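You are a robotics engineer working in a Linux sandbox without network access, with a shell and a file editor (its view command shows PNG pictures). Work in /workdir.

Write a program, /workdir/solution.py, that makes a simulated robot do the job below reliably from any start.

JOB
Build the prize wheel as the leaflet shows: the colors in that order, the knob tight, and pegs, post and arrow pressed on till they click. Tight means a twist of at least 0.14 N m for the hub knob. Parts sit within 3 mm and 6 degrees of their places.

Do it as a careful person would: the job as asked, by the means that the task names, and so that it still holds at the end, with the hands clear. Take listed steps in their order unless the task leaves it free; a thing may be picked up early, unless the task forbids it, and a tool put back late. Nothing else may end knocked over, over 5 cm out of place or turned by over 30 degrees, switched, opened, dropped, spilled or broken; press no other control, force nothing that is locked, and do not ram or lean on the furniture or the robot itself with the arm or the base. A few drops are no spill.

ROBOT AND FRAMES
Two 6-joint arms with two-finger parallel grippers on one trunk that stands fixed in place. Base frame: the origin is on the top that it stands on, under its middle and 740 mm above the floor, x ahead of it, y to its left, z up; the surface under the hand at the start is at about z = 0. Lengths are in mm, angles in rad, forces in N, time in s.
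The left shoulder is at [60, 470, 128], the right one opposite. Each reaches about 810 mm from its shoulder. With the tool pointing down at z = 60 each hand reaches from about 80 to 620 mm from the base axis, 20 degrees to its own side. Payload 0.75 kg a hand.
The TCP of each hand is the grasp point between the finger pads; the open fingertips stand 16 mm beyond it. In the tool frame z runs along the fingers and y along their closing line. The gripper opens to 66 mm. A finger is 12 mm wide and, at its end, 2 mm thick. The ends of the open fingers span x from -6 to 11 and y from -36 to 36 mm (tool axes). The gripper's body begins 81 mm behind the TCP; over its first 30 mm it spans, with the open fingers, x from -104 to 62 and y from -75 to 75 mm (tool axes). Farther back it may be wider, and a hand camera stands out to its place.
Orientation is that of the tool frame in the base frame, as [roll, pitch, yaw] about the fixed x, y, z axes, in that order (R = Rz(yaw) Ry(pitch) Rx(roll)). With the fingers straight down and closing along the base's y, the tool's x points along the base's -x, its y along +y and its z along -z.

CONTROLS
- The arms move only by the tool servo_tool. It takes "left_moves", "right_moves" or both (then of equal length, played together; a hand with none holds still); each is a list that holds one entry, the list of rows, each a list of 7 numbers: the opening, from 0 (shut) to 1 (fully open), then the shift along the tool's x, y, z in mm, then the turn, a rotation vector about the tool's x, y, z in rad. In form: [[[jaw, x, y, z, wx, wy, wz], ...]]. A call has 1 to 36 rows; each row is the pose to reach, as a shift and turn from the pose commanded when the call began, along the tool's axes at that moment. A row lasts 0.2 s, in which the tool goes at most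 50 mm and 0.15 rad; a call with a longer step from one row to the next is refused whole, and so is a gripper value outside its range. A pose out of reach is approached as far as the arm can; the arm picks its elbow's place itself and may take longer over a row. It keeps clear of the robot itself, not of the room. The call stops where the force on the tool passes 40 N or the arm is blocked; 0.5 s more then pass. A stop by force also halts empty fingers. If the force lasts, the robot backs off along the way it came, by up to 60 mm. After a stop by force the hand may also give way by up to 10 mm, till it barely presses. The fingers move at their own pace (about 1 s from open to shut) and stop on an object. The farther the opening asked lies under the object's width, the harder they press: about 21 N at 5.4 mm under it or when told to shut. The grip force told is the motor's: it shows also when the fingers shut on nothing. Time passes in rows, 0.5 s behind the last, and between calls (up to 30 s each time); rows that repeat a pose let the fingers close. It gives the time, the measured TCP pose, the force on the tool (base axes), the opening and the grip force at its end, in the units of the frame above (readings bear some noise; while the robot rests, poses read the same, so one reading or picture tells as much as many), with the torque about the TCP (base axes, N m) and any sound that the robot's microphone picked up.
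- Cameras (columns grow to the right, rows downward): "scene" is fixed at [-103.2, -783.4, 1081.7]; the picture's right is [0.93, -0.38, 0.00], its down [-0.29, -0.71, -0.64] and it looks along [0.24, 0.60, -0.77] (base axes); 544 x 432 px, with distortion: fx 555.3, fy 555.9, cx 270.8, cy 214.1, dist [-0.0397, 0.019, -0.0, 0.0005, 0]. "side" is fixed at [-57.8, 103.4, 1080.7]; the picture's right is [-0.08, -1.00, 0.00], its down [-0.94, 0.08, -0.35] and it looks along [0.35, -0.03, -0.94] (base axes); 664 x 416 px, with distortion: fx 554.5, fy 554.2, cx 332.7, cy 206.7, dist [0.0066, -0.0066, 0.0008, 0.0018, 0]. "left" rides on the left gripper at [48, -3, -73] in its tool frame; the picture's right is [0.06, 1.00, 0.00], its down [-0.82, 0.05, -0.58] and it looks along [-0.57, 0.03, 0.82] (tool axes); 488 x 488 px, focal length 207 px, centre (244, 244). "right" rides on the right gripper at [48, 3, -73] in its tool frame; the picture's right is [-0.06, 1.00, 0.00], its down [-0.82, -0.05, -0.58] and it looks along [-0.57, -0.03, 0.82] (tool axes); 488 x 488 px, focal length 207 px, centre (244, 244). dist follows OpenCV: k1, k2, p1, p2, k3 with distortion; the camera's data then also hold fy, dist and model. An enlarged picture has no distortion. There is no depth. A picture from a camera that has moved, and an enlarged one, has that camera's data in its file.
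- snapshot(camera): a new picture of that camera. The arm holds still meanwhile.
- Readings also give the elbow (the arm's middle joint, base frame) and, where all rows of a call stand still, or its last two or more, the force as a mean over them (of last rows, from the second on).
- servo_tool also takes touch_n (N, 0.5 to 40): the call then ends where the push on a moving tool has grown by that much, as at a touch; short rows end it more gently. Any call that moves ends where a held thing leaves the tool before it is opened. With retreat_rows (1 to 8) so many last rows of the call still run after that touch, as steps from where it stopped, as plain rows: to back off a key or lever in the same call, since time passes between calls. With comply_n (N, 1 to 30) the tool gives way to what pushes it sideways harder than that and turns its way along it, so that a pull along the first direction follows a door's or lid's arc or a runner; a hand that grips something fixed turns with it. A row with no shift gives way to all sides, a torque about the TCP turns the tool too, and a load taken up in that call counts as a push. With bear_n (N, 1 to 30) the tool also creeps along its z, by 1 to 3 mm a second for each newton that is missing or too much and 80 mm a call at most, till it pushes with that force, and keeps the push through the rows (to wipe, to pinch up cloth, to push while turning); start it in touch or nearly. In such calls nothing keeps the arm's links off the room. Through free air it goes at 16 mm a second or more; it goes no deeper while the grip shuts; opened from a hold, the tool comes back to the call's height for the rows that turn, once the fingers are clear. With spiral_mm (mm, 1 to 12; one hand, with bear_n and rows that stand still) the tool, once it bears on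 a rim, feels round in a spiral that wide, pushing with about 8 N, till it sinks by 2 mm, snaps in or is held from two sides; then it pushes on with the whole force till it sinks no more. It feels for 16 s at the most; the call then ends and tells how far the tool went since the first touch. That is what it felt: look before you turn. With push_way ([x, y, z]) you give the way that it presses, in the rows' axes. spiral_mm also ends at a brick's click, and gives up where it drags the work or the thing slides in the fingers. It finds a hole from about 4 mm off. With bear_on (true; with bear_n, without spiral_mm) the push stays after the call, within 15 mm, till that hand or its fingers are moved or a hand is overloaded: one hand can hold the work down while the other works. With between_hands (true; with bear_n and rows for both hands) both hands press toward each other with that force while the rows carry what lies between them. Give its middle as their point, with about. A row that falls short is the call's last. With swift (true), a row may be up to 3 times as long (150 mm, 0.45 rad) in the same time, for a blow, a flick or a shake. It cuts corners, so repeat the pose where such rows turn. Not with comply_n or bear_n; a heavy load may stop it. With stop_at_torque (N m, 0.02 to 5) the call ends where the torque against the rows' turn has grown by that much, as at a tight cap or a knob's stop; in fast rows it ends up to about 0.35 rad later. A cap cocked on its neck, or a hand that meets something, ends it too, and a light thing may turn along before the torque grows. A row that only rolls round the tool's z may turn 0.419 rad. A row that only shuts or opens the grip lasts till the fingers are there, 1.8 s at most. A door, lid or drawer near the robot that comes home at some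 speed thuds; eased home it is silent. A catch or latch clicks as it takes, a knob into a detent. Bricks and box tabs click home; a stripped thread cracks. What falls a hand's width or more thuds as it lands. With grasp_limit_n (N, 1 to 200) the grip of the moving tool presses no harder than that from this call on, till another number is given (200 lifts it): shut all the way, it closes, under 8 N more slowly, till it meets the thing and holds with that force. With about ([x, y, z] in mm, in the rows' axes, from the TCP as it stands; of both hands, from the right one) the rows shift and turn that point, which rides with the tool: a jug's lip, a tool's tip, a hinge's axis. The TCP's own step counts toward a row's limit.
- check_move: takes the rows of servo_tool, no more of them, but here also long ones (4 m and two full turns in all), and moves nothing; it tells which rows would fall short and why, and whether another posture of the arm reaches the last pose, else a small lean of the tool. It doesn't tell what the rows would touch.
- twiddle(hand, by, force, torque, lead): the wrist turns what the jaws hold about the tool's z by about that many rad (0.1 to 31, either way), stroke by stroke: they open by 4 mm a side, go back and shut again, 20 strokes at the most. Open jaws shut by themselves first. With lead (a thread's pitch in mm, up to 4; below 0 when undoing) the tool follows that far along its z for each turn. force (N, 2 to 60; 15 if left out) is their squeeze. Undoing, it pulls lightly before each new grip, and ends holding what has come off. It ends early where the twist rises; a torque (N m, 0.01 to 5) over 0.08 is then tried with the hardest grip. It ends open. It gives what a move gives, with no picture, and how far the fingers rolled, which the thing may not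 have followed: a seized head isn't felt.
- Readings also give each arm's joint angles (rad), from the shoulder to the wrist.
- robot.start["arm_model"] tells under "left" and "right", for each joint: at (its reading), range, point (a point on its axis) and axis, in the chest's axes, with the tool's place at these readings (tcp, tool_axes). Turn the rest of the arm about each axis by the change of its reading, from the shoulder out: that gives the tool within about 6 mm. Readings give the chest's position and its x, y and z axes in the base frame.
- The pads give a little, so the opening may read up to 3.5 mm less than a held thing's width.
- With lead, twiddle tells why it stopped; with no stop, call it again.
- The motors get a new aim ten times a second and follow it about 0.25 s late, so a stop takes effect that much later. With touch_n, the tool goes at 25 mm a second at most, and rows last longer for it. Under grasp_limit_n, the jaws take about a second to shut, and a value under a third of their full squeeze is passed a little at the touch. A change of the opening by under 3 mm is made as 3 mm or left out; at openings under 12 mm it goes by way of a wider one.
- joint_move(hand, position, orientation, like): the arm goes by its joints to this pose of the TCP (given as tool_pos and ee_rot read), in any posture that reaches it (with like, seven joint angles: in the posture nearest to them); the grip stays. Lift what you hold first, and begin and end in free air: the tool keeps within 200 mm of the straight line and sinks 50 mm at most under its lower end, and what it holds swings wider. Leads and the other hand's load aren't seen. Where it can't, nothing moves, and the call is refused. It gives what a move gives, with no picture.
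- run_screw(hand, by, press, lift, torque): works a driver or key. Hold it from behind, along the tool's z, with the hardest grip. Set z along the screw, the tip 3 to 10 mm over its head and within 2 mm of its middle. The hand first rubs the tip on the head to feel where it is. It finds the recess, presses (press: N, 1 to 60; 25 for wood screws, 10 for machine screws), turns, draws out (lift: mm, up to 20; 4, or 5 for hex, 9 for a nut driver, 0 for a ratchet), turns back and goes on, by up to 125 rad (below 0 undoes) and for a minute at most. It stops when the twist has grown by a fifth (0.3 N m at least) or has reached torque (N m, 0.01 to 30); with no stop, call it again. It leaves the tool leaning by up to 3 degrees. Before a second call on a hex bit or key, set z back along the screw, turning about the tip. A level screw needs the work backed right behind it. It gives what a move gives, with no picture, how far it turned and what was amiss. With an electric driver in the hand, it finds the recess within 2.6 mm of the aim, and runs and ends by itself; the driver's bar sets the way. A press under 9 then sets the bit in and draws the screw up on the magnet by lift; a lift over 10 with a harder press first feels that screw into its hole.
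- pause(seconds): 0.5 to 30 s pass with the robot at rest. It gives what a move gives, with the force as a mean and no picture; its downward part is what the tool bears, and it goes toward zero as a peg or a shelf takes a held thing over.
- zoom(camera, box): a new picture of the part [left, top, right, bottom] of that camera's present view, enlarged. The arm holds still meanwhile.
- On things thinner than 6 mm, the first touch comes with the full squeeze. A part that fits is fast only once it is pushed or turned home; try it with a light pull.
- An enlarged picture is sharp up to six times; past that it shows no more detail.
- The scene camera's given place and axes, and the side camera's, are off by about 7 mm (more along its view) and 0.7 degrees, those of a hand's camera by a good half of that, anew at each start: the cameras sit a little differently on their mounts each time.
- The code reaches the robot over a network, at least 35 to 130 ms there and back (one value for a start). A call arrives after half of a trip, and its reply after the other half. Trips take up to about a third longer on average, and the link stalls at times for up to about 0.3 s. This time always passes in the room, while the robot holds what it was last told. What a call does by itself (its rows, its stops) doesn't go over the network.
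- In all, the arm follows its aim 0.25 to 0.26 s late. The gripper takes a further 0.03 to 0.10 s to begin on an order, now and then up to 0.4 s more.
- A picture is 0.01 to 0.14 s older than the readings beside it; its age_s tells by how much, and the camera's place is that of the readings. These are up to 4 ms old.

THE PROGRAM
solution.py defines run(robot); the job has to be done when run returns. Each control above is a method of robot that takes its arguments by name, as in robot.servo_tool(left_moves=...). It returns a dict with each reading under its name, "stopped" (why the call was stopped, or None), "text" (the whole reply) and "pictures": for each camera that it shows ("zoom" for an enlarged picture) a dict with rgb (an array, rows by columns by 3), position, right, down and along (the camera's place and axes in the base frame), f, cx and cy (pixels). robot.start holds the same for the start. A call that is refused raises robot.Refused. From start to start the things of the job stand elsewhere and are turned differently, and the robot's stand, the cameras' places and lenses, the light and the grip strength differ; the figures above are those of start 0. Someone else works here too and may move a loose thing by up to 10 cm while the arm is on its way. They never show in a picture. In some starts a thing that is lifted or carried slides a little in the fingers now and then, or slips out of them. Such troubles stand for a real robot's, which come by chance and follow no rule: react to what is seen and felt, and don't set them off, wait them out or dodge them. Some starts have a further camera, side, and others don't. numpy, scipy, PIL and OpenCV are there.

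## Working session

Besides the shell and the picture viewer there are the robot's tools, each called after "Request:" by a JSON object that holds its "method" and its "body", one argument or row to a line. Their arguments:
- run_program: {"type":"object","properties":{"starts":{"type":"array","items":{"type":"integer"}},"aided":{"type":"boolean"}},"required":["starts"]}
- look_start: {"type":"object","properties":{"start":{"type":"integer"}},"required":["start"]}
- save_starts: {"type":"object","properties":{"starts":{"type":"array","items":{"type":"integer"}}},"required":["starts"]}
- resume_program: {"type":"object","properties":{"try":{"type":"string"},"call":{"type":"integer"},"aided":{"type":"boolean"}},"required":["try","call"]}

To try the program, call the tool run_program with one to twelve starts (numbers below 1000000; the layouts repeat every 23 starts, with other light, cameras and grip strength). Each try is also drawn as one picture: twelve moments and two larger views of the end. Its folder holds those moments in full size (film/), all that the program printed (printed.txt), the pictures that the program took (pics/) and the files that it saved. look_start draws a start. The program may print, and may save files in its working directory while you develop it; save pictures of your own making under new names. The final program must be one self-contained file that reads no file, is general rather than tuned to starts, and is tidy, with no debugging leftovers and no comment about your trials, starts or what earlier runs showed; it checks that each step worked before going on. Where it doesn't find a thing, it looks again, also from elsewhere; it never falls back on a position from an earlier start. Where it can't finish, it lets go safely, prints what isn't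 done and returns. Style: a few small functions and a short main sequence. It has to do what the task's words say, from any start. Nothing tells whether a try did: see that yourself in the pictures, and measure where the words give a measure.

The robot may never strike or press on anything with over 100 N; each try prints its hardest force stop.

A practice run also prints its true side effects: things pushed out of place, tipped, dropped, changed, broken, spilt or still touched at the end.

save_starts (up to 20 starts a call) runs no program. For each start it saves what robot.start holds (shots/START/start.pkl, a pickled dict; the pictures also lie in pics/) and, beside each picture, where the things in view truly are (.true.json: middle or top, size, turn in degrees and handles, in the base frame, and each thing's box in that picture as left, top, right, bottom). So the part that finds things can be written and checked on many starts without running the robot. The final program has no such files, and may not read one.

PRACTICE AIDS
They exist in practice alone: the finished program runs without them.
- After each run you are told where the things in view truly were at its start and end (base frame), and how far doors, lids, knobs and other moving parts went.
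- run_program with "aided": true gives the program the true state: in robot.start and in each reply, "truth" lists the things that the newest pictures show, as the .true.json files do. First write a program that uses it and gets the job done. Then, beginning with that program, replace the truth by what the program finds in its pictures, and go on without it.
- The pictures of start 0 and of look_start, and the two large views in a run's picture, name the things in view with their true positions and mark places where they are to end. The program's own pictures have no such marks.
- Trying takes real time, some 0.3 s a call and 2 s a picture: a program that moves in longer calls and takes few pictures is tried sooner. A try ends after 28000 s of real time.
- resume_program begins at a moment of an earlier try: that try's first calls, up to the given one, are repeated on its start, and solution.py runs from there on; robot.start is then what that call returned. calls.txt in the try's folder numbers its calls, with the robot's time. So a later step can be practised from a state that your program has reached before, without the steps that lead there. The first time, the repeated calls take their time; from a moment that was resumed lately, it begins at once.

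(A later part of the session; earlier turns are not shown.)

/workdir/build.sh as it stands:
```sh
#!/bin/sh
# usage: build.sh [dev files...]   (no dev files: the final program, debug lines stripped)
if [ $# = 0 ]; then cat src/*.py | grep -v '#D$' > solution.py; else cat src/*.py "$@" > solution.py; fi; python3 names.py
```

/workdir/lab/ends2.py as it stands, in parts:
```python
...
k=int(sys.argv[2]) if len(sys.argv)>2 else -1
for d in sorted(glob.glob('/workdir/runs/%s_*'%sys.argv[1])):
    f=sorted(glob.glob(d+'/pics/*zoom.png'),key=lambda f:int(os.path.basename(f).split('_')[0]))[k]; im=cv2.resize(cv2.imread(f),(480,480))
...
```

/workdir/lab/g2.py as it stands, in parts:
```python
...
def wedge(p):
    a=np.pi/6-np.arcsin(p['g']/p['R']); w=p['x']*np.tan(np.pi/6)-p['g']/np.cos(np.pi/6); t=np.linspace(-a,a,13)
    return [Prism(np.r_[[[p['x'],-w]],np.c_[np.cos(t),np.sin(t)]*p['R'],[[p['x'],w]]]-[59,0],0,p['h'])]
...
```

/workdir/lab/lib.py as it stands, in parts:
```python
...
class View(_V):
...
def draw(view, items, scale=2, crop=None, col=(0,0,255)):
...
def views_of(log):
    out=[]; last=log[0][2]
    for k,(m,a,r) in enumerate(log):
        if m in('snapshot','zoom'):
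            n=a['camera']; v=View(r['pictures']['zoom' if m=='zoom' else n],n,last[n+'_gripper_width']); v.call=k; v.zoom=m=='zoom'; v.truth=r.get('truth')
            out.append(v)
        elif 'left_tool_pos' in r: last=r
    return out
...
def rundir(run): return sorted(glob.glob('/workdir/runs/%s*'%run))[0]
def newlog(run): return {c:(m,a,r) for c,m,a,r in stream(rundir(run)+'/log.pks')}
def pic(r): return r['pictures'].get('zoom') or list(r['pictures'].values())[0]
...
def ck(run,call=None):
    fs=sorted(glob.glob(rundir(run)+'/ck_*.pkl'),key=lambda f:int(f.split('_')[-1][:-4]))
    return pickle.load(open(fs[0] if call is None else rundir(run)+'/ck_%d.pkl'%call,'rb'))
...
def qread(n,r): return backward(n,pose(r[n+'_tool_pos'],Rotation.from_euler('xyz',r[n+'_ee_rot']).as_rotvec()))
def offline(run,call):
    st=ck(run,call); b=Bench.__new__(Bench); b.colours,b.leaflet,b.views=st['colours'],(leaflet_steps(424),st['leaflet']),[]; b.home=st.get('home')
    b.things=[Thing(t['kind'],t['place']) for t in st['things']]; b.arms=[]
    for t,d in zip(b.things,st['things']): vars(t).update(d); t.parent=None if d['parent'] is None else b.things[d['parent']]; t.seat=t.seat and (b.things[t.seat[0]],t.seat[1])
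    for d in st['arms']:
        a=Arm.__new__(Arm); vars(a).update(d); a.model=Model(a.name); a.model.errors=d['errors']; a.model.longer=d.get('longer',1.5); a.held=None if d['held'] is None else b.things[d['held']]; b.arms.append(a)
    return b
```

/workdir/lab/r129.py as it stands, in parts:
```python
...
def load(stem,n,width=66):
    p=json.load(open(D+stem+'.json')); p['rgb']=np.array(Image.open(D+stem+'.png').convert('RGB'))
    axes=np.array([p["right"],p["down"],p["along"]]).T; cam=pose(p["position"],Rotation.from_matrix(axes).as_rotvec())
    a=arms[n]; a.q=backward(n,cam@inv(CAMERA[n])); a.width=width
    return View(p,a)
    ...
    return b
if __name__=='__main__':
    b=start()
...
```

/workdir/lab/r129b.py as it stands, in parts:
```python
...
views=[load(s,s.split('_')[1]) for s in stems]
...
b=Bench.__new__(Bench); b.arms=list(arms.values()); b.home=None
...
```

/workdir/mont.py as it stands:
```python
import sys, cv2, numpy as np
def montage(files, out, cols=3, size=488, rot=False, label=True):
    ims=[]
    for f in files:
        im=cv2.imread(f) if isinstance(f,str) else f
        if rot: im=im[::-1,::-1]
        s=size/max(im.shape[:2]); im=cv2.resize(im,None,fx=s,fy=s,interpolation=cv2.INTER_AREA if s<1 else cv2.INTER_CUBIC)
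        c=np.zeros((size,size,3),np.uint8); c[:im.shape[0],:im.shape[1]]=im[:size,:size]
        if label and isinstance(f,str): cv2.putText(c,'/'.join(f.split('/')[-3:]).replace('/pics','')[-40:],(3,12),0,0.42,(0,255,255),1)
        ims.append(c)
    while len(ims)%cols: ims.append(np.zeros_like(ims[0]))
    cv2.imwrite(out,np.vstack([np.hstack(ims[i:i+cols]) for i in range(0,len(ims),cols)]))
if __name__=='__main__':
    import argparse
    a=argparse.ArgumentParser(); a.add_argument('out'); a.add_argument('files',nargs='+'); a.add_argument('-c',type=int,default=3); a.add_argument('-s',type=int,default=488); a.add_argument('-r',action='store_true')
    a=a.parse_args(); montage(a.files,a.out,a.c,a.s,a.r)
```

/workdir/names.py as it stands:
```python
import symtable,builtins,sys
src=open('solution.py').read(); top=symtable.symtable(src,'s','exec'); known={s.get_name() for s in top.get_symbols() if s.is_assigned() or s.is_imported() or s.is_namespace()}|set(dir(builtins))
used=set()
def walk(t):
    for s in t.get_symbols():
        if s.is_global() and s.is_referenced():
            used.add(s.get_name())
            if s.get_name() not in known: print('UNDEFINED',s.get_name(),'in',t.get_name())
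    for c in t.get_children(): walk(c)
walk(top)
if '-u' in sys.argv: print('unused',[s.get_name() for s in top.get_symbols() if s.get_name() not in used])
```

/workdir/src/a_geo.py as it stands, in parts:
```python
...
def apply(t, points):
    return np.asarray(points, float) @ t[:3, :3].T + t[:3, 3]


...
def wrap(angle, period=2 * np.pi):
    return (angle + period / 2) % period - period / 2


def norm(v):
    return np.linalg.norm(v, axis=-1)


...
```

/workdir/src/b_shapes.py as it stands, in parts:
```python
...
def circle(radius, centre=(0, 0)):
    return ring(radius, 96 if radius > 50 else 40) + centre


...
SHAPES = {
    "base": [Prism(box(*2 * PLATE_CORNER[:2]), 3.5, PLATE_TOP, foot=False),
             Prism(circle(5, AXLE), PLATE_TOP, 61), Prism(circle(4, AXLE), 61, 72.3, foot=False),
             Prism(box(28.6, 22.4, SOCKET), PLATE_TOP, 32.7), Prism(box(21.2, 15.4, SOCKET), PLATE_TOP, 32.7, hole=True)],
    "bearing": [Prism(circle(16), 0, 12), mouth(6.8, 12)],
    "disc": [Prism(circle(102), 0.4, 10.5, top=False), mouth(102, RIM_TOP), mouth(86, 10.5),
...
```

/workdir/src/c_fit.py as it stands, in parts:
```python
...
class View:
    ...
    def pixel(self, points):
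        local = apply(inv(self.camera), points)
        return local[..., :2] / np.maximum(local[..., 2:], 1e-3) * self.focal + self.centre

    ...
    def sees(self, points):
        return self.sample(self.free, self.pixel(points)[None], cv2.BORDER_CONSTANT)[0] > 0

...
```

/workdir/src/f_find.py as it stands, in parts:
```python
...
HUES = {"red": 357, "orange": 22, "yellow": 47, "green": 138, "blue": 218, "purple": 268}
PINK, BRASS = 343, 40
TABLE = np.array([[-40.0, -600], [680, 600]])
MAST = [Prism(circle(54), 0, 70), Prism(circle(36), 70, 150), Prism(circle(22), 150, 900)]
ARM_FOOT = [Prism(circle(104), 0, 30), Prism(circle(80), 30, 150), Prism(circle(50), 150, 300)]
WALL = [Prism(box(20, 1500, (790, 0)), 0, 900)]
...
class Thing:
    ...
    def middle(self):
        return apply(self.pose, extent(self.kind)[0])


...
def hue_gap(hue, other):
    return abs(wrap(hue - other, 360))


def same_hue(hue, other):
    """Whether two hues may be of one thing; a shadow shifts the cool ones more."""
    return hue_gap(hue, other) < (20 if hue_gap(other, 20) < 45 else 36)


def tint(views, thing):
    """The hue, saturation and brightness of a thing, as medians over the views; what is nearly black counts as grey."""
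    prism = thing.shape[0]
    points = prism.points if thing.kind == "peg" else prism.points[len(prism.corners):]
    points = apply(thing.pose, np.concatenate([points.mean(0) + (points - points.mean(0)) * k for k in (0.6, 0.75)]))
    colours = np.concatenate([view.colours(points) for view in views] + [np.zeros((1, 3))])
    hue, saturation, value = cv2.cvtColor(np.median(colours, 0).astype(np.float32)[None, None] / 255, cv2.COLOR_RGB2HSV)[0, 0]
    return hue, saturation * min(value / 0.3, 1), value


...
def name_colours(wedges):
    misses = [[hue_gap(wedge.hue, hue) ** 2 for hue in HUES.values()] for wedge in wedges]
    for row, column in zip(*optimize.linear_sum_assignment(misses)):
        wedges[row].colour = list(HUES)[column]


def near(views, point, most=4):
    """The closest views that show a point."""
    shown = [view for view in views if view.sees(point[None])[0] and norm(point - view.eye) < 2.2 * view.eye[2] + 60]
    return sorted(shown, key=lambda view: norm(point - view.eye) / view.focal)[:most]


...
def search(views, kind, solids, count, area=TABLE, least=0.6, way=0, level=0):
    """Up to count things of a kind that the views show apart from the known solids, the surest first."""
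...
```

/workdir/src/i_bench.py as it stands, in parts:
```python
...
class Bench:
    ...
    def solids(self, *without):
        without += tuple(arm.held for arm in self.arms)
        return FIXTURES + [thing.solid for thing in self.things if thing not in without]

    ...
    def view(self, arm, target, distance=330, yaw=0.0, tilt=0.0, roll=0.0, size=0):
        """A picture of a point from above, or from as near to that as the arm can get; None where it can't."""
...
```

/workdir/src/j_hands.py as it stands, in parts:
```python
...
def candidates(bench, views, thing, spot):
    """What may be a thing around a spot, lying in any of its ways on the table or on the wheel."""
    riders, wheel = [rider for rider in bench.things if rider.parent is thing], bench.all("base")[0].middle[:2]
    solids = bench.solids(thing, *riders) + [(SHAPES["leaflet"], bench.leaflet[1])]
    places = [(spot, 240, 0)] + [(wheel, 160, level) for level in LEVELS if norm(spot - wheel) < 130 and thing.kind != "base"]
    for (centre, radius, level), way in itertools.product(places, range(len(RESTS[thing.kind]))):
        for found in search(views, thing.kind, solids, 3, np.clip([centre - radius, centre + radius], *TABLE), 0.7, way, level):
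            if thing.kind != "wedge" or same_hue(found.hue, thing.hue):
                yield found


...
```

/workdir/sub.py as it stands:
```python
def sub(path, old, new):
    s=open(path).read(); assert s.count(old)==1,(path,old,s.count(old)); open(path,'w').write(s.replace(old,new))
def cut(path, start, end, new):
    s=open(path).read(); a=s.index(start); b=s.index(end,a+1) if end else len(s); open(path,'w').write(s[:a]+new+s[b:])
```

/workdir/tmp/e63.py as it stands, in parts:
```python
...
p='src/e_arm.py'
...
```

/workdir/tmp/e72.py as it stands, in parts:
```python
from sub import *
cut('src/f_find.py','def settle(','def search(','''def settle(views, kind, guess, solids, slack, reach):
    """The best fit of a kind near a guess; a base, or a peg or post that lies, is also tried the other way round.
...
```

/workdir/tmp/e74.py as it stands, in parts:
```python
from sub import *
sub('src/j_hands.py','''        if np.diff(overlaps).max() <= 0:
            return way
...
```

```bash
cd /workdir && cat > tmp/e75.py <<'E'
from sub import *
sub('src/f_find.py','''    """The hue, saturation and brightness of a thing, as medians over the views; what is nearly black counts as grey."""
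''','''    """The hue, saturation and brightness of a thing, as medians over the views; what is nearly black counts as grey.

    A wedge's hue is taken from the more vivid half of its face, which leaves out the lettering."""
    def median(colours):
        return cv2.cvtColor(np.median(colours, 0).astype(np.float32)[None, None] / 255, cv2.COLOR_RGB2HSV)[0, 0]

''')
sub('src/f_find.py','''    hue, saturation, value = cv2.cvtColor(np.median(colours, 0).astype(np.float32)[None, None] / 255, cv2.COLOR_RGB2HSV)[0, 0]
''','''    hue, saturation, value = median(colours)
    if thing.kind == "wedge":
        vividness = np.ptp(colours, axis=1) / np.maximum(colours.max(1), 77)
        hue = median(colours[vividness >= np.median(vividness)])[0]
''')
E
PYTHONPATH=. python3 tmp/e75.py && sed -n 80,105p src/f_find.py && cd lab && cat > s12.py <<'E'
from lib import *
import multiprocessing as mp
def old(views, thing):
    prism = thing.shape[0]
    points = prism.points[len(prism.corners):]
    points = apply(thing.pose, np.concatenate([points.mean(0) + (points - points.mean(0)) * k for k in (0.6, 0.75)]))
    colours = np.concatenate([view.colours(points) for view in views] + [np.zeros((1, 3))])
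    hue, saturation, value = cv2.cvtColor(np.median(colours, 0).astype(np.float32)[None, None] / 255, cv2.COLOR_RGB2HSV)[0, 0]
    return hue, saturation * min(value / 0.3, 1), value
def one(run):
  try:
    log=newlog(run); cks=sorted(int(f.split('_')[-1][:-4]) for f in glob.glob(rundir(run)+'/ck_*.pkl')); b=offline(run,cks[0]); e=offline(run,cks[-1])
    arms={a.name:a for a in b.arms}; views=[]; ends=[]
    for c in sorted(log):
        m,a,r=log[c]
        if m=='snapshot' and c<=cks[0]: views.append(View(pic(r),arms[a['camera']]))
        elif m=='zoom' and cks[-1]<c: ends.append(View(pic(r),arms[a['camera']]))
        elif m not in('zoom','snapshot'):
            for n in arms: arms[n].q=qread(n,r); arms[n].width=r[n+'_gripper_width']
    out=[]
    for t,u in zip(b.things,e.things):
        if t.kind=='wedge' and near(views,t.middle):
            cl=near(views,t.middle); out.append((run,t.colour,'survey',old(cl,t)[:2],tint(cl,t)[0]))
            for v in cl: out.append((run,t.colour,'one',old([v],t)[:2],tint([v],t)[0]))
            if u.parent and len(ends)>=6:
                out.append((run,t.colour,'end',old(ends[:6],u)[:2],tint(ends[:6],u)[0]))
                for v in ends[:6]:
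                    if v.sees(u.middle[None])[0]: out.append((run,t.colour,'end1',old([v],u)[:2],tint([v],u)[0]))
    return out
  except Exception as x:
    print(run,repr(x)); return []
if __name__=='__main__':
    cv2.setNumThreads(1)
    runs=[d.split('/')[-1] for p in('043','046','052','053') for d in sorted(glob.glob('/workdir/runs/%s_*'%p))]
    with mp.Pool(2) as p: R=sum(p.imap(one,runs),[])
    pickle.dump(R,open('/workdir/tmp/hues.pkl','wb'))
    for colour,h in HUES.items():
        for what in('survey','one','end','end1'):
            r=[x for x in R if x[1]==colour and x[2]==what]
            if r: print(colour,what,len(r),'old',np.percentile(wrap(np.array([x[3][0] for x in r])-h,360),[0,5,50,95,100]).round(),'new',np.percentile(wrap(np.array([x[4] for x in r])-h,360),[0,5,50,95,100]).round(),'sat',np.percentile([x[3][1] for x in r],[0,5,50]).round(2))
E
time python3 s12.py; python3 r129b.py | head -5
```

```text
def tint(views, thing):
    """The hue, saturation and brightness of a thing, as medians over the views; what is nearly black counts as grey.

    A wedge's hue is taken from the more vivid half of its face, which leaves out the lettering."""
    def median(colours):
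        return cv2.cvtColor(np.median(colours, 0).astype(np.float32)[None, None] / 255, cv2.COLOR_RGB2HSV)[0, 0]

    prism = thing.shape[0]
    points = prism.points if thing.kind == "peg" else prism.points[len(prism.corners):]
    points = apply(thing.pose, np.concatenate([points.mean(0) + (points - points.mean(0)) * k for k in (0.6, 0.75)]))
    colours = np.concatenate([view.colours(points) for view in views] + [np.zeros((1, 3))])
    hue, saturation, value = median(colours)
    if thing.kind == "wedge":
        vividness = np.ptp(colours, axis=1) / np.maximum(colours.max(1), 77)
        hue = median(colours[vividness >= np.median(vividness)])[0]
    return hue, saturation * min(value / 0.3, 1), value


def looks_right(views, thing):
    hue, saturation, value = tint(views, thing)
    if not thing.colour:
        thing.hue = hue
    return {"wedge": same_hue(hue, thing.hue) and saturation > (0.5 if hue_gap(hue, 35) < 25 else 0.2),
            "arrow": hue_gap(hue, PINK) < 24 and saturation > 0.3,
043_start69 KeyError('left_tool_pos')
043_start72 KeyError('left_tool_pos')
043_start74 KeyError('left_tool_pos')
043_start76 KeyError('left_tool_pos')
043_start78 KeyError('left_tool_pos')
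046_start17 KeyError('left_tool_pos')
046_start19 KeyError('left_tool_pos')
046_start22 KeyError('left_tool_pos')
046_start36 KeyError('left_tool_pos')
046_start38 KeyError('left_tool_pos')
046_start44 KeyError('left_tool_pos')
052_start101 KeyError('left_tool_pos')
052_start103 KeyError('left_tool_pos')
052_start105 KeyError('left_tool_pos')
052_start17 KeyError('left_tool_pos')
052_start20 KeyError('left_tool_pos')
053_start101 KeyError('left_tool_pos')
053_start104 KeyError('left_tool_pos')
053_start108 KeyError('left_tool_pos')
053_start110 KeyError('left_tool_pos')
053_start19 KeyError('left_tool_pos')
043_start70 KeyError('left_tool_pos')
043_start71 KeyError('left_tool_pos')
043_start73 KeyError('left_tool_pos')
043_start75 KeyError('left_tool_pos')
043_start79 KeyError('left_tool_pos')
046_start18 KeyError('left_tool_pos')
046_start20 KeyError('left_tool_pos')
046_start35 KeyError('left_tool_pos')
046_start37 KeyError('left_tool_pos')
046_start39 KeyError('left_tool_pos')
052_start100 KeyError('left_tool_pos')
052_start102 KeyError('left_tool_pos')
052_start104 KeyError('left_tool_pos')
052_start106 KeyError('left_tool_pos')
052_start19 KeyError('left_tool_pos')
052_start22 KeyError('left_tool_pos')
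053_start102 KeyError('left_tool_pos')
053_start107 KeyError('left_tool_pos')
053_start109 KeyError('left_tool_pos')
053_start111 KeyError('left_tool_pos')
053_start20 KeyError('left_tool_pos')
053_start22 KeyError('left_tool_pos')
purple stored 269.3023 after fit [269.09   0.44   0.56] [np.float32(266.0), np.float32(268.0), np.float32(268.0), np.float32(269.0)]
orange stored 22.953014 after fit [23.46  0.78  0.77] [np.float32(19.0), np.float32(25.0), np.float32(25.0), np.float32(24.0)]
blue stored 220.78818 after fit [219.61   0.69   0.58] [np.float32(220.0), np.float32(220.0), np.float32(220.0), np.float32(220.0)]
green stored 100.000015 after fit [125.37   0.4    0.53] [np.float32(132.0), np.float32(126.0), np.float32(121.0), np.float32(96.0)]
red stored 6.511627 after fit [6.61 0.71 0.73] [np.float32(4.0), np.float32(4.0), np.float32(7.0), np.float32(8.0)]
real	0m19.838s
user	0m17.618s
sys	0m7.011s
```

```bash
cd /workdir/lab && sed -i "s/elif m not in('zoom','snapshot'):/elif 'left_tool_pos' in r:/" s12.py && time python3 s12.py; grep -n '"wedge"' ../src/b_shapes.py; python3 -c "
from lib import *
print(SHAPES['wedge'][0].corners, len(SHAPES['wedge']))"
```

```text
red survey 43 old [ 5.  6.  9. 12. 14.] new [ 6.  7.  9. 12. 13.] sat [0.62 0.66 0.72]
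red one 155 old [ 1.  5.  8. 13. 17.] new [ 2.  5.  9. 13. 15.] sat [0.   0.58 0.72]
red end 42 old [4. 5. 7. 8. 9.] new [5. 6. 7. 8. 9.] sat [0.56 0.59 0.68]
red end1 252 old [-2.  2.  7.  9. 12.] new [-2.  3.  7.  9. 11.] sat [0.36 0.45 0.68]
orange survey 43 old [-0.  0.  3.  7.  8.] new [-3.  0.  3.  5.  5.] sat [0.64 0.75 0.8 ]
orange one 170 old [-6. -4.  2.  5.  9.] new [-5. -3.  2.  5.  9.] sat [0.51 0.62 0.81]
orange end 42 old [-0.  2.  4.  6.  7.] new [-2.  1.  4.  7.  7.] sat [0.7  0.71 0.8 ]
orange end1 252 old [-8. -3.  3.  7. 12.] new [-6. -4.  3.  7.  8.] sat [0.32 0.42 0.79]
yellow survey 43 old [-4. -4. -1.  3.  6.] new [-7. -5. -1.  2.  4.] sat [0.59 0.69 0.77]
yellow one 168 old [-11.  -8.  -2.   4.   8.] new [-10.  -7.  -1.   3.   8.] sat [0.5  0.6  0.77]
yellow end 42 old [-2. -1.  2.  7.  7.] new [-3. -2.  1.  6.  7.] sat [0.67 0.68 0.75]
yellow end1 252 old [-8. -5.  1.  8. 13.] new [-10.  -6.   1.   7.  13.] sat [0.39 0.53 0.74]
green survey 43 old [-41. -37. -14.  -4.  -3.] new [-37. -35. -14.  -5.  -4.] sat [0.4  0.41 0.49]
green one 165 old [-138.  -49.  -14.   -2.    9.] new [-138.  -43.  -13.   -3.    5.] sat [0.   0.33 0.49]
green end 42 old [-20. -11.  -4.   0.   1.] new [-14. -10.  -4.  -1.   1.] sat [0.44 0.49 0.57]
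green end1 252 old [-25. -18.  -5.   2.  14.] new [-28. -22.  -5.   1.  12.] sat [0.26 0.4  0.55]
blue survey 43 old [-1.  0.  3.  5. 18.] new [0. 1. 2. 4. 5.] sat [0.3  0.46 0.64]
blue one 172 old [-7. -0.  3.  8. 45.] new [-6.  1.  2.  7. 23.] sat [0.11 0.41 0.62]
blue end 43 old [-2.  1.  3.  6. 13.] new [-1.  1.  3.  5.  5.] sat [0.35 0.48 0.57]
blue end1 258 old [-3. -1.  3.  8. 28.] new [-3. -1.  3.  7. 19.] sat [0.24 0.37 0.57]
purple survey 43 old [-7. -2.  4. 21. 24.] new [-6. -5.  4. 18. 25.] sat [0.34 0.39 0.49]
purple one 168 old [-14.  -6.   5.  34.  63.] new [-14.  -6.   4.  32.  60.] sat [0.26 0.33 0.46]
purple end 42 old [-9. -7. -1.  7.  9.] new [-9. -7. -1.  7.  9.] sat [0.39 0.48 0.52]
purple end1 252 old [-22. -12.  -1.  17.  39.] new [-22. -10.  -1.  17.  45.] sat [0.25 0.29 0.49]
111:    "wedge": [Prism(wedge_outline(), 0, 14)],
[[-25.6   -16.6  ]
 [ 15.317 -40.215]
 [ 18.384 -33.941]
 [ 20.922 -27.435]
 [ 22.915 -20.742]
 [ 24.348 -13.907]
 [ 25.211  -6.977]
 [ 25.5     0.   ]
 [ 25.211   6.977]
 [ 24.348  13.907]
 [ 22.915  20.742]
 [ 20.922  27.435]
 [ 18.384  33.941]
 [ 15.317  40.215]
 [-25.6    16.6  ]] 1
real	0m26.449s
user	0m32.340s
sys	0m5.536s
```

```bash
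cd /workdir/lab && cat > s13.py <<'E'
from lib import *
R=pickle.load(open('/workdir/tmp/hues.pkl','rb'))
ims=[]
for colour,sign in(('green',1),('purple',-1)):
  for x in sorted([x for x in R if x[1]==colour and x[2]=='survey'],key=lambda x:sign*x[4])[:6:2]:
    run=x[0]; log=newlog(run); cks=sorted(int(f.split('_')[-1][:-4]) for f in glob.glob(rundir(run)+'/ck_*.pkl')); b=offline(run,cks[0])
    arms={a.name:a for a in b.arms}; views=[]
    for c in sorted(log):
        m,a,r=log[c]
        if m=='snapshot' and c<=cks[0]: views.append(View(pic(r),arms[a['camera']]))
        elif 'left_tool_pos' in r:
            for n in arms: arms[n].q=qread(n,r); arms[n].width=r[n+'_gripper_width']
    t=[t for t in b.things if t.colour==colour][0]; cl=near(views,t.middle)
    print(run,x[3:],t.hue,[round(float(tint([v],t)[0])) for v in cl],[round(float(y[4])) for y in R if y[:3]==(run,colour,'end')])
    row=[]
    for v in cl:
        im=draw(v,[],4); pts=t.shape[0].points[15:]; pts=apply(t.pose,np.concatenate([pts.mean(0)+(pts-pts.mean(0))*k for k in(.6,.75)]))
        px=v.pixel(pts)*4
        for u in px: cv2.circle(im,tuple(np.int32(u)),2,(0,0,255),-1)
        row.append(cv2.getRectSubPix(im,(260,260),tuple(px.mean(0))))
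    ims.append(np.concatenate(row+[np.zeros((260,260,3),np.uint8)]*(4-len(row)),0))
cv2.imwrite('/workdir/tmp/a.png',np.concatenate(ims,1))
E
python3 s13.py
```

```text
053_start22 ((np.float32(97.20001), np.float32(0.40983593)), np.float32(100.9091)) 117.0 [123, 96, 100, 99] [132]
053_start107 ((np.float32(111.111115), np.float32(0.5294116)), np.float32(102.69232)) 110.35715 [102, 110, 113, 91] [131]
046_start22 ((np.float32(101.250015), np.float32(0.3966941)), np.float32(105.00001)) 118.46154 [123, 96, 98, 105] [133]
043_start73 ((np.float32(287.8651), np.float32(0.34230763)), np.float32(293.1818)) 288.26083 [275, 275, 305, 287] [269]
043_start71 ((np.float32(289.49997), np.float32(0.37037024)), np.float32(286.04648)) 290.99997 [288, 285, 289, 290] [270]
046_start18 ((np.float32(289.99997), np.float32(0.4247786)), np.float32(283.15787)) 288.23526 [289, 283, 282, 289] [268]
```

View /workdir/tmp/a.png

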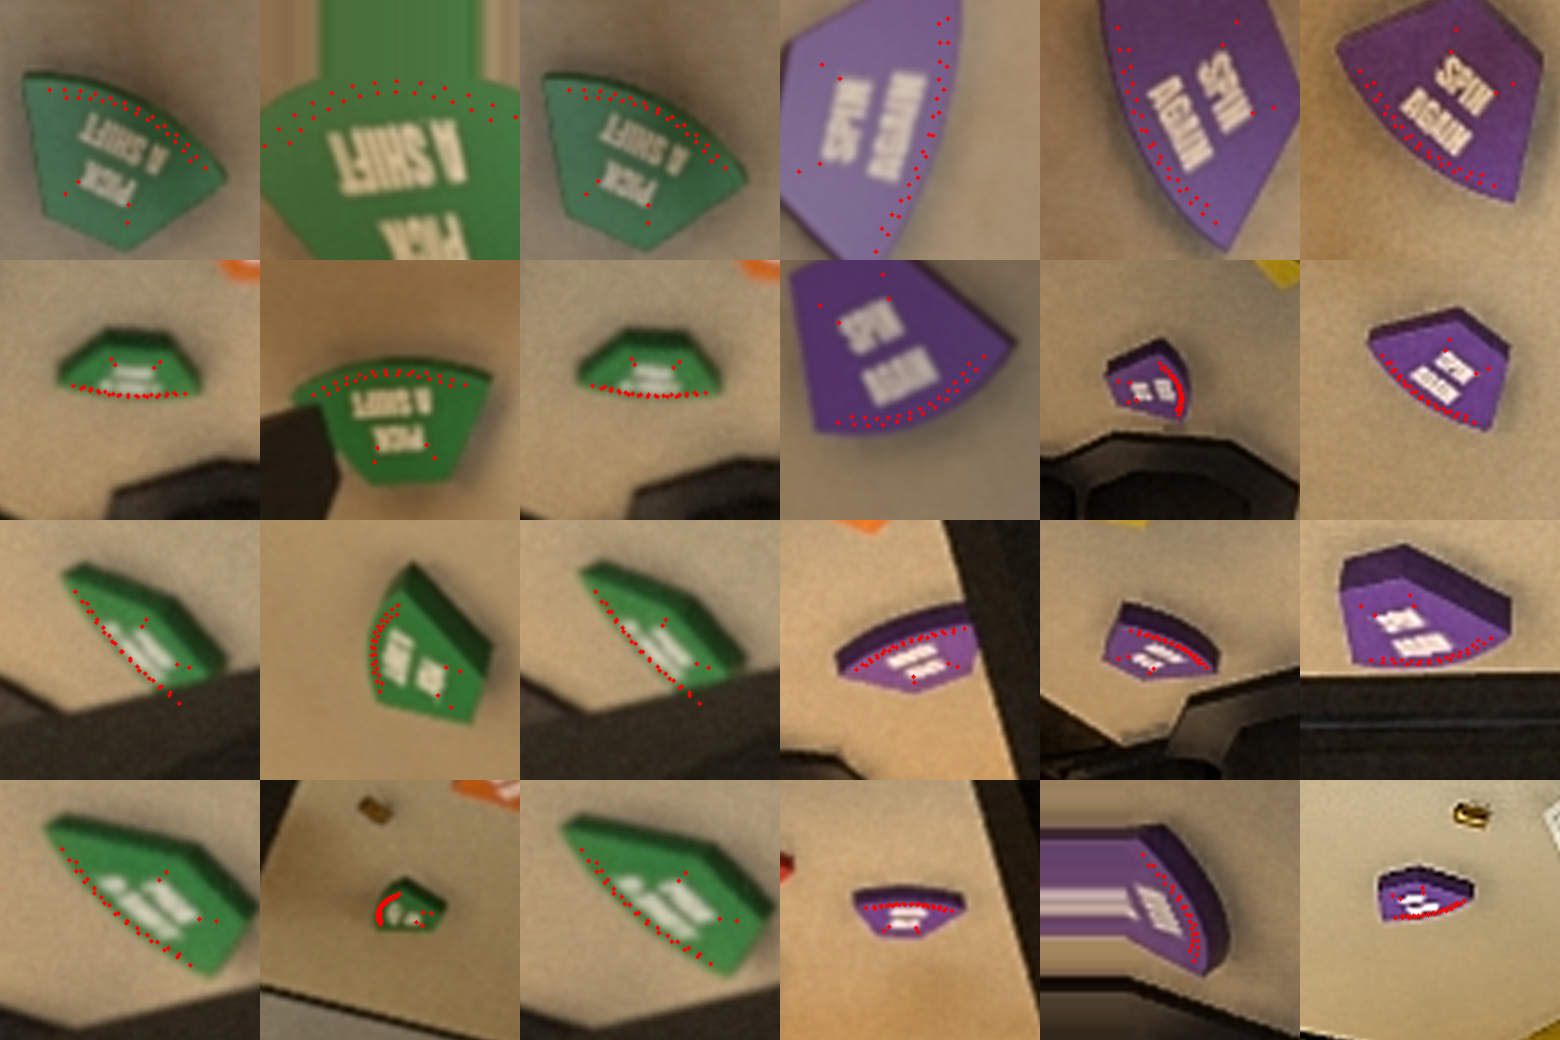

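```bash
cd /workdir && cp bak/src_055/f_find.py src/f_find.py && cat > tmp/e76.py <<'E'
from sub import *
sub('src/f_find.py','''PINK, BRASS = 343, 40
''','''PINK, BRASS = 343, 40
# points on a wedge's face, on both sides of its lettering
PLAIN = np.array([(x, side * (21 + 0.58 * x), 14) for x in range(-18, 11, 2) for side in (1, -1)])
''')
sub('src/f_find.py','''    points = apply(thing.pose, np.concatenate([points.mean(0) + (points - points.mean(0)) * k for k in (0.6, 0.75)]))
    colours = np.concatenate([view.colours(points) for view in views] + [np.zeros((1, 3))])
''','''    points = PLAIN if thing.kind == "wedge" else np.concatenate([points.mean(0) + (points - points.mean(0)) * k for k in (0.6, 0.75)])
    colours = np.concatenate([view.colours(apply(thing.pose, points)) for view in views] + [np.zeros((1, 3))])
''')
E
PYTHONPATH=. python3 tmp/e76.py && cd lab && sed -i "s/tint(cl,t)\[0\]))/tint(cl,t)[0],tint(cl,t)[1]))/; s/tint(\[v\],t)\[0\]))/tint([v],t)[0],tint([v],t)[1]))/; s/tint(ends\[:6\],u)\[0\]))/tint(ends[:6],u)[0],tint(ends[:6],u)[1]))/; s/tint(\[v\],u)\[0\]))/tint([v],u)[0],tint([v],u)[1]))/; s/\[0,5,50\]).round(2))/[0,5,50]).round(2),np.percentile([x[5] for x in r],[0,5,50]).round(2))/" s12.py && python3 s12.py && python3 r129b.py
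```

```text
red survey 43 old [ 5.  6.  9. 12. 14.] new [ 5.  7.  8. 12. 13.] sat [0.62 0.66 0.72] [0.68 0.7  0.76]
red one 155 old [ 1.  5.  8. 13. 17.] new [-1.  5.  8. 12. 15.] sat [0.   0.58 0.72] [0.42 0.58 0.76]
red end 42 old [4. 5. 7. 8. 9.] new [5. 5. 6. 8. 9.] sat [0.56 0.59 0.68] [0.6  0.6  0.66]
red end1 252 old [-2.  2.  7.  9. 12.] new [-4.  2.  6.  9. 11.] sat [0.36 0.45 0.68] [0.31 0.39 0.68]
orange survey 43 old [-0.  0.  3.  7.  8.] new [1. 1. 3. 7. 8.] sat [0.64 0.75 0.8 ] [0.65 0.76 0.82]
orange one 170 old [-6. -4.  2.  5.  9.] new [-4. -3.  2.  6. 12.] sat [0.51 0.62 0.81] [0.42 0.64 0.83]
orange end 42 old [-0.  2.  4.  6.  7.] new [-1.  0.  4.  6.  7.] sat [0.7  0.71 0.8 ] [0.62 0.7  0.79]
orange end1 252 old [-8. -3.  3.  7. 12.] new [-6. -3.  3.  6.  9.] sat [0.32 0.42 0.79] [0.31 0.52 0.78]
yellow survey 43 old [-4. -4. -1.  3.  6.] new [-4. -4. -1.  3.  6.] sat [0.59 0.69 0.77] [0.61 0.75 0.79]
yellow one 168 old [-11.  -8.  -2.   4.   8.] new [-47.  -7.  -1.   4.   8.] sat [0.5  0.6  0.77] [0.   0.56 0.8 ]
yellow end 42 old [-2. -1.  2.  7.  7.] new [-1. -1.  2.  7.  9.] sat [0.67 0.68 0.75] [0.62 0.66 0.75]
yellow end1 252 old [-8. -5.  1.  8. 13.] new [-10.  -7.   1.   8.  13.] sat [0.39 0.53 0.74] [0.45 0.56 0.75]
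green survey 43 old [-41. -37. -14.  -4.  -3.] new [-26. -24. -12.  -4.  -2.] sat [0.4  0.41 0.49] [0.44 0.47 0.51]
green one 165 old [-138.  -49.  -14.   -2.    9.] new [-104.  -30.  -13.   -2.    4.] sat [0.   0.33 0.49] [0.21 0.38 0.52]
green end 42 old [-20. -11.  -4.   0.   1.] new [-16. -11.  -4.   2.   2.] sat [0.44 0.49 0.57] [0.45 0.48 0.56]
green end1 252 old [-25. -18.  -5.   2.  14.] new [-33. -21.  -4.   2.  10.] sat [0.26 0.4  0.55] [0.3  0.39 0.55]
blue survey 43 old [-1.  0.  3.  5. 18.] new [-0.  1.  2.  5.  5.] sat [0.3  0.46 0.64] [0.49 0.57 0.66]
blue one 172 old [-7. -0.  3.  8. 45.] new [-6.  0.  2.  7. 18.] sat [0.11 0.41 0.62] [0.23 0.42 0.64]
blue end 43 old [-2.  1.  3.  6. 13.] new [-2.  1.  3.  6. 11.] sat [0.35 0.48 0.57] [0.4 0.5 0.6]
blue end1 258 old [-3. -1.  3.  8. 28.] new [-7. -1.  2.  6. 16.] sat [0.24 0.37 0.57] [0.28 0.4  0.58]
purple survey 43 old [-7. -2.  4. 21. 24.] new [-11.  -4.   2.  21.  25.] sat [0.34 0.39 0.49] [0.36 0.43 0.51]
purple one 168 old [-14.  -6.   5.  34.  63.] new [-15.  -6.   4.  34. 128.] sat [0.26 0.33 0.46] [0.07 0.33 0.49]
purple end 42 old [-9. -7. -1.  7.  9.] new [-9. -6. -1.  7. 10.] sat [0.39 0.48 0.52] [0.44 0.48 0.52]
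purple end1 252 old [-22. -12.  -1.  17.  39.] new [-26. -11.  -1.  39.  55.] sat [0.25 0.29 0.49] [0.25 0.3  0.47]
purple stored 269.3023 after fit [267.5    0.5    0.57] [np.float32(265.0), np.float32(265.0), np.float32(267.0), np.float32(269.0)]
orange stored 22.953014 after fit [23.35  0.83  0.75] [np.float32(20.0), np.float32(24.0), np.float32(25.0), np.float32(24.0)]
blue stored 220.78818 after fit [221.12   0.68   0.57] [np.float32(222.0), np.float32(220.0), np.float32(219.0), np.float32(221.0)]
green stored 100.000015 after fit [114.35   0.49   0.55] [np.float32(132.0), np.float32(126.0), np.float32(121.0), np.float32(110.0)]
red stored 6.511627 after fit [7.7  0.75 0.78] [np.float32(4.0), np.float32(3.0), np.float32(8.0), np.float32(8.0)]
    locate disc 3051 0.69 [-0.053 -0.249  0.486 -0.004 -0.002 -0.12 ]
    locate base 555 0.85 [ 0.237  0.053 -0.367 -0.003  0.003 -0.002]
    locate disc 3059 0.69 [-0.309 -0.037  0.487 -0.004 -0.001  0.002]
True True True
0 [49.34  0.69  0.86] 0.93 [ 0.397 -0.155 -1.448  0.006  0.018  0.004]
1 [267.47   0.53   0.61] 0.86 [ 0.15  -0.214 -0.313 -0.009  0.024 -0.005]
2 [26.27  0.79  0.84] 0.9 [-0.15  -0.498 -1.048 -0.001  0.015  0.003]
3 [135.75   0.57   0.55] 0.89 [ 1.071  0.137 -0.633 -0.006  0.014 -0.006]
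4 [3.28 0.67 0.75] 0.91 [ 0.46   0.421 -0.436 -0.01   0.009 -0.006]
5 [221.25   0.55   0.69] 0.83 [ 0.866  0.236 -0.393 -0.007  0.014  0.006]
```

```bash
cd /workdir/lab && cat > s14.py <<'E'
from s12 import *
def two(run):
    log=newlog(run); cks=sorted(int(f.split('_')[-1][:-4]) for f in glob.glob(rundir(run)+'/ck_*.pkl')); out=[]; done=set()
    for c in cks:
        b=offline(run,c); arms={a.name:a for a in b.arms}
        new=[t for t in b.things if t.kind=='wedge' and t.parent and t.colour not in done]; done|={t.colour for t in new}
        if len(new)==1 and len(done)<6 and c in log and log[c][0]=='zoom':
            v=View(pic(log[c][2]),arms[log[c][1]['camera']]); t=new[0]
            out.append((t.colour,t.hue,*old([v],t)[:2],*tint([v],t)[:2]))
    return out
if __name__=='__main__':
    cv2.setNumThreads(1)
    runs=[d.split('/')[-1] for p in('043','046','052','053') for d in sorted(glob.glob('/workdir/runs/%s_*'%p))]
    with mp.Pool(2) as p: R=sum(p.imap(two,runs),[])
    for colour,h in HUES.items():
        r=np.array([x[1:] for x in R if x[0]==colour],float)
        if len(r): print(colour,len(r),'old',np.percentile(wrap(r[:,1]-h,360),[0,5,50,95,100]).round(),'to stored',abs(wrap(r[:,1]-r[:,0],360)).max().round(),'sat',np.percentile(r[:,2],[0,5,50]).round(2),'| new',np.percentile(wrap(r[:,3]-h,360),[0,5,50,95,100]).round(),'sat',np.percentile(r[:,4],[0,5,50]).round(2))
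E
python3 s14.py
```

```text
red 30 old [-6. -1.  9. 10. 11.] to stored 15.0 sat [0.33 0.38 0.85] | new [-2.  2.  8. 11. 12.] sat [0.39 0.44 0.79]
orange 39 old [-3. -2.  1.  2.  3.] to stored 11.0 sat [0.64 0.8  0.92] | new [-4. -4. -1.  2.  3.] sat [0.57 0.72 0.82]
yellow 37 old [-10.  -8.  -5.  -3.  -2.] to stored 10.0 sat [0.62 0.64 0.98] | new [-10.  -7.  -5.  -2.   0.] sat [0.61 0.63 0.85]
green 32 old [-34. -32. -21.   3.  12.] to stored 22.0 sat [0.36 0.37 0.56] | new [-26. -24. -14.  -0.  10.] sat [0.37 0.39 0.53]
blue 34 old [-7. -6. -2.  1.  2.] to stored 18.0 sat [0.29 0.33 0.52] | new [-4. -2.  1.  2.  3.] sat [0.33 0.41 0.56]
purple 36 old [-11. -11.  14.  40.  51.] to stored 33.0 sat [0.3  0.33 0.43] | new [-12. -12.   4.  33.  50.] sat [0.31 0.33 0.39]
```

```bash
cd /workdir && cat > tmp/e77.py <<'E'
from sub import *
cut('src/f_find.py','def same_hue(hue, other):','def tint(','''def same_hue(hue, wedge):
    """Whether a hue may be a wedge's: nearest to that of its colour, or near the one it first showed. Shadows shift the cool ones more."""
    colour = min(HUES, key=lambda colour: hue_gap(hue, HUES[colour]))
    return colour == wedge.colour or hue_gap(hue, wedge.hue) < (20 if hue_gap(wedge.hue, 20) < 45 else 36)


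''')
sub('src/f_find.py','same_hue(hue, thing.hue)','same_hue(hue, thing)')
sub('src/j_hands.py','same_hue(found.hue, thing.hue)','same_hue(found.hue, thing)')
E
PYTHONPATH=. python3 tmp/e77.py && diff -r bak/src_055 src; cd lab && cat > s15.py <<'E'
from lib import *
import multiprocessing as mp
def one(run):
    log=newlog(run); first=min(int(f.split('_')[-1][:-4]) for f in glob.glob(rundir(run)+'/ck_*.pkl')); b=offline(run,first)
    old=[t for t in b.things]; arms={a.name:a for a in b.arms}; views=[]
    for c in sorted(log):
        if c>first: break
        m,a,r=log[c]
        if m=='snapshot': views.append(View(pic(r),arms[a['camera']]))
        elif 'left_tool_pos' in r:
            for n in arms: arms[n].q=qread(n,r); arms[n].width=r[n+'_gripper_width']
    b.things=old[:2]; board=SHAPES['leaflet'],b.leaflet[1]; row=[]
    F=search(views,'wedge',b.solids()+[board],10)
    good=[t for t in F if any(o.kind=='wedge' and norm(o.middle-t.middle)<10 for o in old)]; name_colours(good)
    for t in F:
        o=[o for o in old if o.kind=='wedge' and norm(o.middle-t.middle)<10]
        row.append('%s%.2f/%d%s'%('' if o else '!(%d,%d)'%tuple(t.middle[:2]),t.share,t.hue,'' if not o or o[0].colour==t.colour else ' WRONG'))
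    return run+' '+' '.join(row)+(' MISSING' if len(good)<6 else '')
if __name__=='__main__':
    cv2.setNumThreads(1)
    runs=[d.split('/')[-1] for d in sorted(glob.glob('/workdir/runs/052_*')+glob.glob('/workdir/runs/046_start[134]*')+glob.glob('/workdir/runs/053_start1[01][0789]*'))]
    with mp.Pool(2) as p:
        for r in p.imap(one,runs): print(r,flush=True)
E
time timeout 400 python3 s15.py
```

```text
diff -r bak/src_055/f_find.py src/f_find.py
6a7,8
> # points on a wedge's face, on both sides of its lettering
> PLAIN = np.array([(x, side * (21 + 0.58 * x), 14) for x in range(-18, 11, 2) for side in (1, -1)])
77,79c79,82
< def same_hue(hue, other):
<     """Whether two hues may be of one thing; a shadow shifts the cool ones more."""
<     return hue_gap(hue, other) < (20 if hue_gap(other, 20) < 45 else 36)
---
> def same_hue(hue, wedge):
>     """Whether a hue may be a wedge's: nearest to that of its colour, or near the one it first showed. Shadows shift the cool ones more."""
>     colour = min(HUES, key=lambda colour: hue_gap(hue, HUES[colour]))
>     return colour == wedge.colour or hue_gap(hue, wedge.hue) < (20 if hue_gap(wedge.hue, 20) < 45 else 36)
86,87c89,90
<     points = apply(thing.pose, np.concatenate([points.mean(0) + (points - points.mean(0)) * k for k in (0.6, 0.75)]))
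<     colours = np.concatenate([view.colours(points) for view in views] + [np.zeros((1, 3))])
---
>     points = PLAIN if thing.kind == "wedge" else np.concatenate([points.mean(0) + (points - points.mean(0)) * k for k in (0.6, 0.75)])
>     colours = np.concatenate([view.colours(apply(thing.pose, points)) for view in views] + [np.zeros((1, 3))])
96c99
<     return {"wedge": same_hue(hue, thing.hue) and saturation > (0.5 if hue_gap(hue, 35) < 25 else 0.2),
---
>     return {"wedge": same_hue(hue, thing) and saturation > (0.5 if hue_gap(hue, 35) < 25 else 0.2),
diff -r bak/src_055/j_hands.py src/j_hands.py
140c140
<             if thing.kind != "wedge" or same_hue(found.hue, thing.hue):
---
>             if thing.kind != "wedge" or same_hue(found.hue, thing):
046_start17 1.00/122 0.99/24 0.98/220 0.98/270 0.96/46 0.95/4 !(132,-327)0.63/5
046_start18 1.00/113 1.00/7 0.99/48 0.98/220 0.97/26 0.97/277
046_start19 0.97/135 0.96/43 0.92/269 0.92/27 0.92/220 0.79/3
046_start35 0.99/122 0.99/24 0.98/47 0.97/5 0.95/220 0.95/267 !(164,-378)0.62/8
046_start36 0.99/221 0.98/278 0.97/46 0.95/8 0.94/126 0.94/24
046_start37 1.00/268 0.99/45 0.98/120 0.98/23 0.98/6 0.97/220
046_start38 0.98/9 0.98/278 0.97/219 0.97/26 0.96/120 0.88/46
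046_start39 1.00/220 0.98/125 0.98/24 0.97/284 0.95/49 0.92/6
046_start44 0.99/136 0.92/22 0.90/262 0.81/219 0.79/46 0.76/4
052_start100 0.99/23 0.99/217 0.98/289 0.95/115 0.94/45 0.90/5
052_start101 0.96/126 0.96/269 0.93/47 0.93/22 0.92/218 0.89/5
052_start102 0.98/26 0.98/4 0.97/221 0.97/270 0.94/44 0.87/129 !(50,-346)0.79/42
052_start103 0.99/23 0.98/265 0.98/44 0.97/1 0.97/125 0.95/220
052_start104 0.97/5 0.95/23 0.93/46 0.93/218 0.91/271 0.90/119 !(339,-447)0.65/66
052_start105 0.99/268 0.98/46 0.98/24 0.97/127 0.96/4 0.96/220
052_start106 0.99/270 0.95/124 0.94/221 0.94/6 0.94/22 0.91/44
052_start17 0.99/24 0.98/123 0.98/46 0.98/220 0.97/270 0.92/4 !(133,-325)0.68/6
052_start19 0.98/273 0.98/42 0.97/133 0.94/24 0.92/3 0.89/221
052_start20 1.00/4 0.99/48 0.99/26 0.98/270 0.92/218 0.91/126
052_start22 0.98/44 0.98/273 0.94/29 0.92/5 0.89/221 0.76/120
053_start107 0.96/219 0.95/115 0.95/284 0.92/9 0.89/24 0.87/44
053_start108 0.98/220 0.98/128 0.98/276 0.97/25 0.92/46 0.90/5 !(121,-337)0.64/8 !(135,-340)0.61/7
053_start109 1.00/126 0.99/269 0.98/4 0.98/23 0.97/45 0.97/222 !(133,-325)0.67/4
053_start110 1.00/45 0.98/218 0.97/22 0.94/7 0.92/115 0.92/276
real	1m22.913s
user	2m29.175s
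sys	0m3.968s
```

```bash
cd /workdir/lab && cat > s16.py <<'E'
import s15, s12, lib, multiprocessing as mp
_t=lib.tint
lib.tint=lambda v,t: s12.old(v,t) if t.kind=='wedge' else _t(v,t)
if __name__=='__main__':
    lib.cv2.setNumThreads(1)
    with mp.Pool(2) as p:
        for r in p.imap(s15.one,['046_start17','046_start35','052_start102','052_start104','053_start108','053_start109']): print(r,flush=True)
E
python3 s16.py; cd /workdir && ./build.sh && python3 -m pyflakes solution.py 2>/dev/null; grep -c "dbg\|truth\|checkpoint" solution.py; awk '{ if (length($0) > m) m = length($0) } END { print m, NR }' solution.py; awk '{ if (length($0) > m) m = length($0) } END { print m, NR }' bak/solution_055.py
```

```text
046_start17 1.00/109 0.99/23 0.98/220 0.98/270 0.96/46 0.95/5 !(132,-327)0.63/7
046_start35 0.99/116 0.99/25 0.98/48 0.97/5 0.95/221 0.95/268 !(164,-378)0.62/8
052_start102 0.98/25 0.98/4 0.97/221 0.97/270 0.94/43 0.87/127 !(50,-346)0.79/43
052_start104 0.97/5 0.95/23 0.93/45 0.93/219 0.91/270 0.90/107 !(339,-447)0.65/98
053_start108 0.98/220 0.98/125 0.98/277 0.97/25 0.92/44 0.90/7 !(121,-337)0.64/7 !(135,-340)0.61/8
053_start109 1.00/110 0.99/269 0.98/3 0.98/23 0.97/45 0.97/221 !(133,-325)0.67/6
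0
145 2117
145 2114
```

```bash
cd /workdir && cp solution.py bak/solution_057.py && cp -r src bak/src_057
```

```text
(no output)
```

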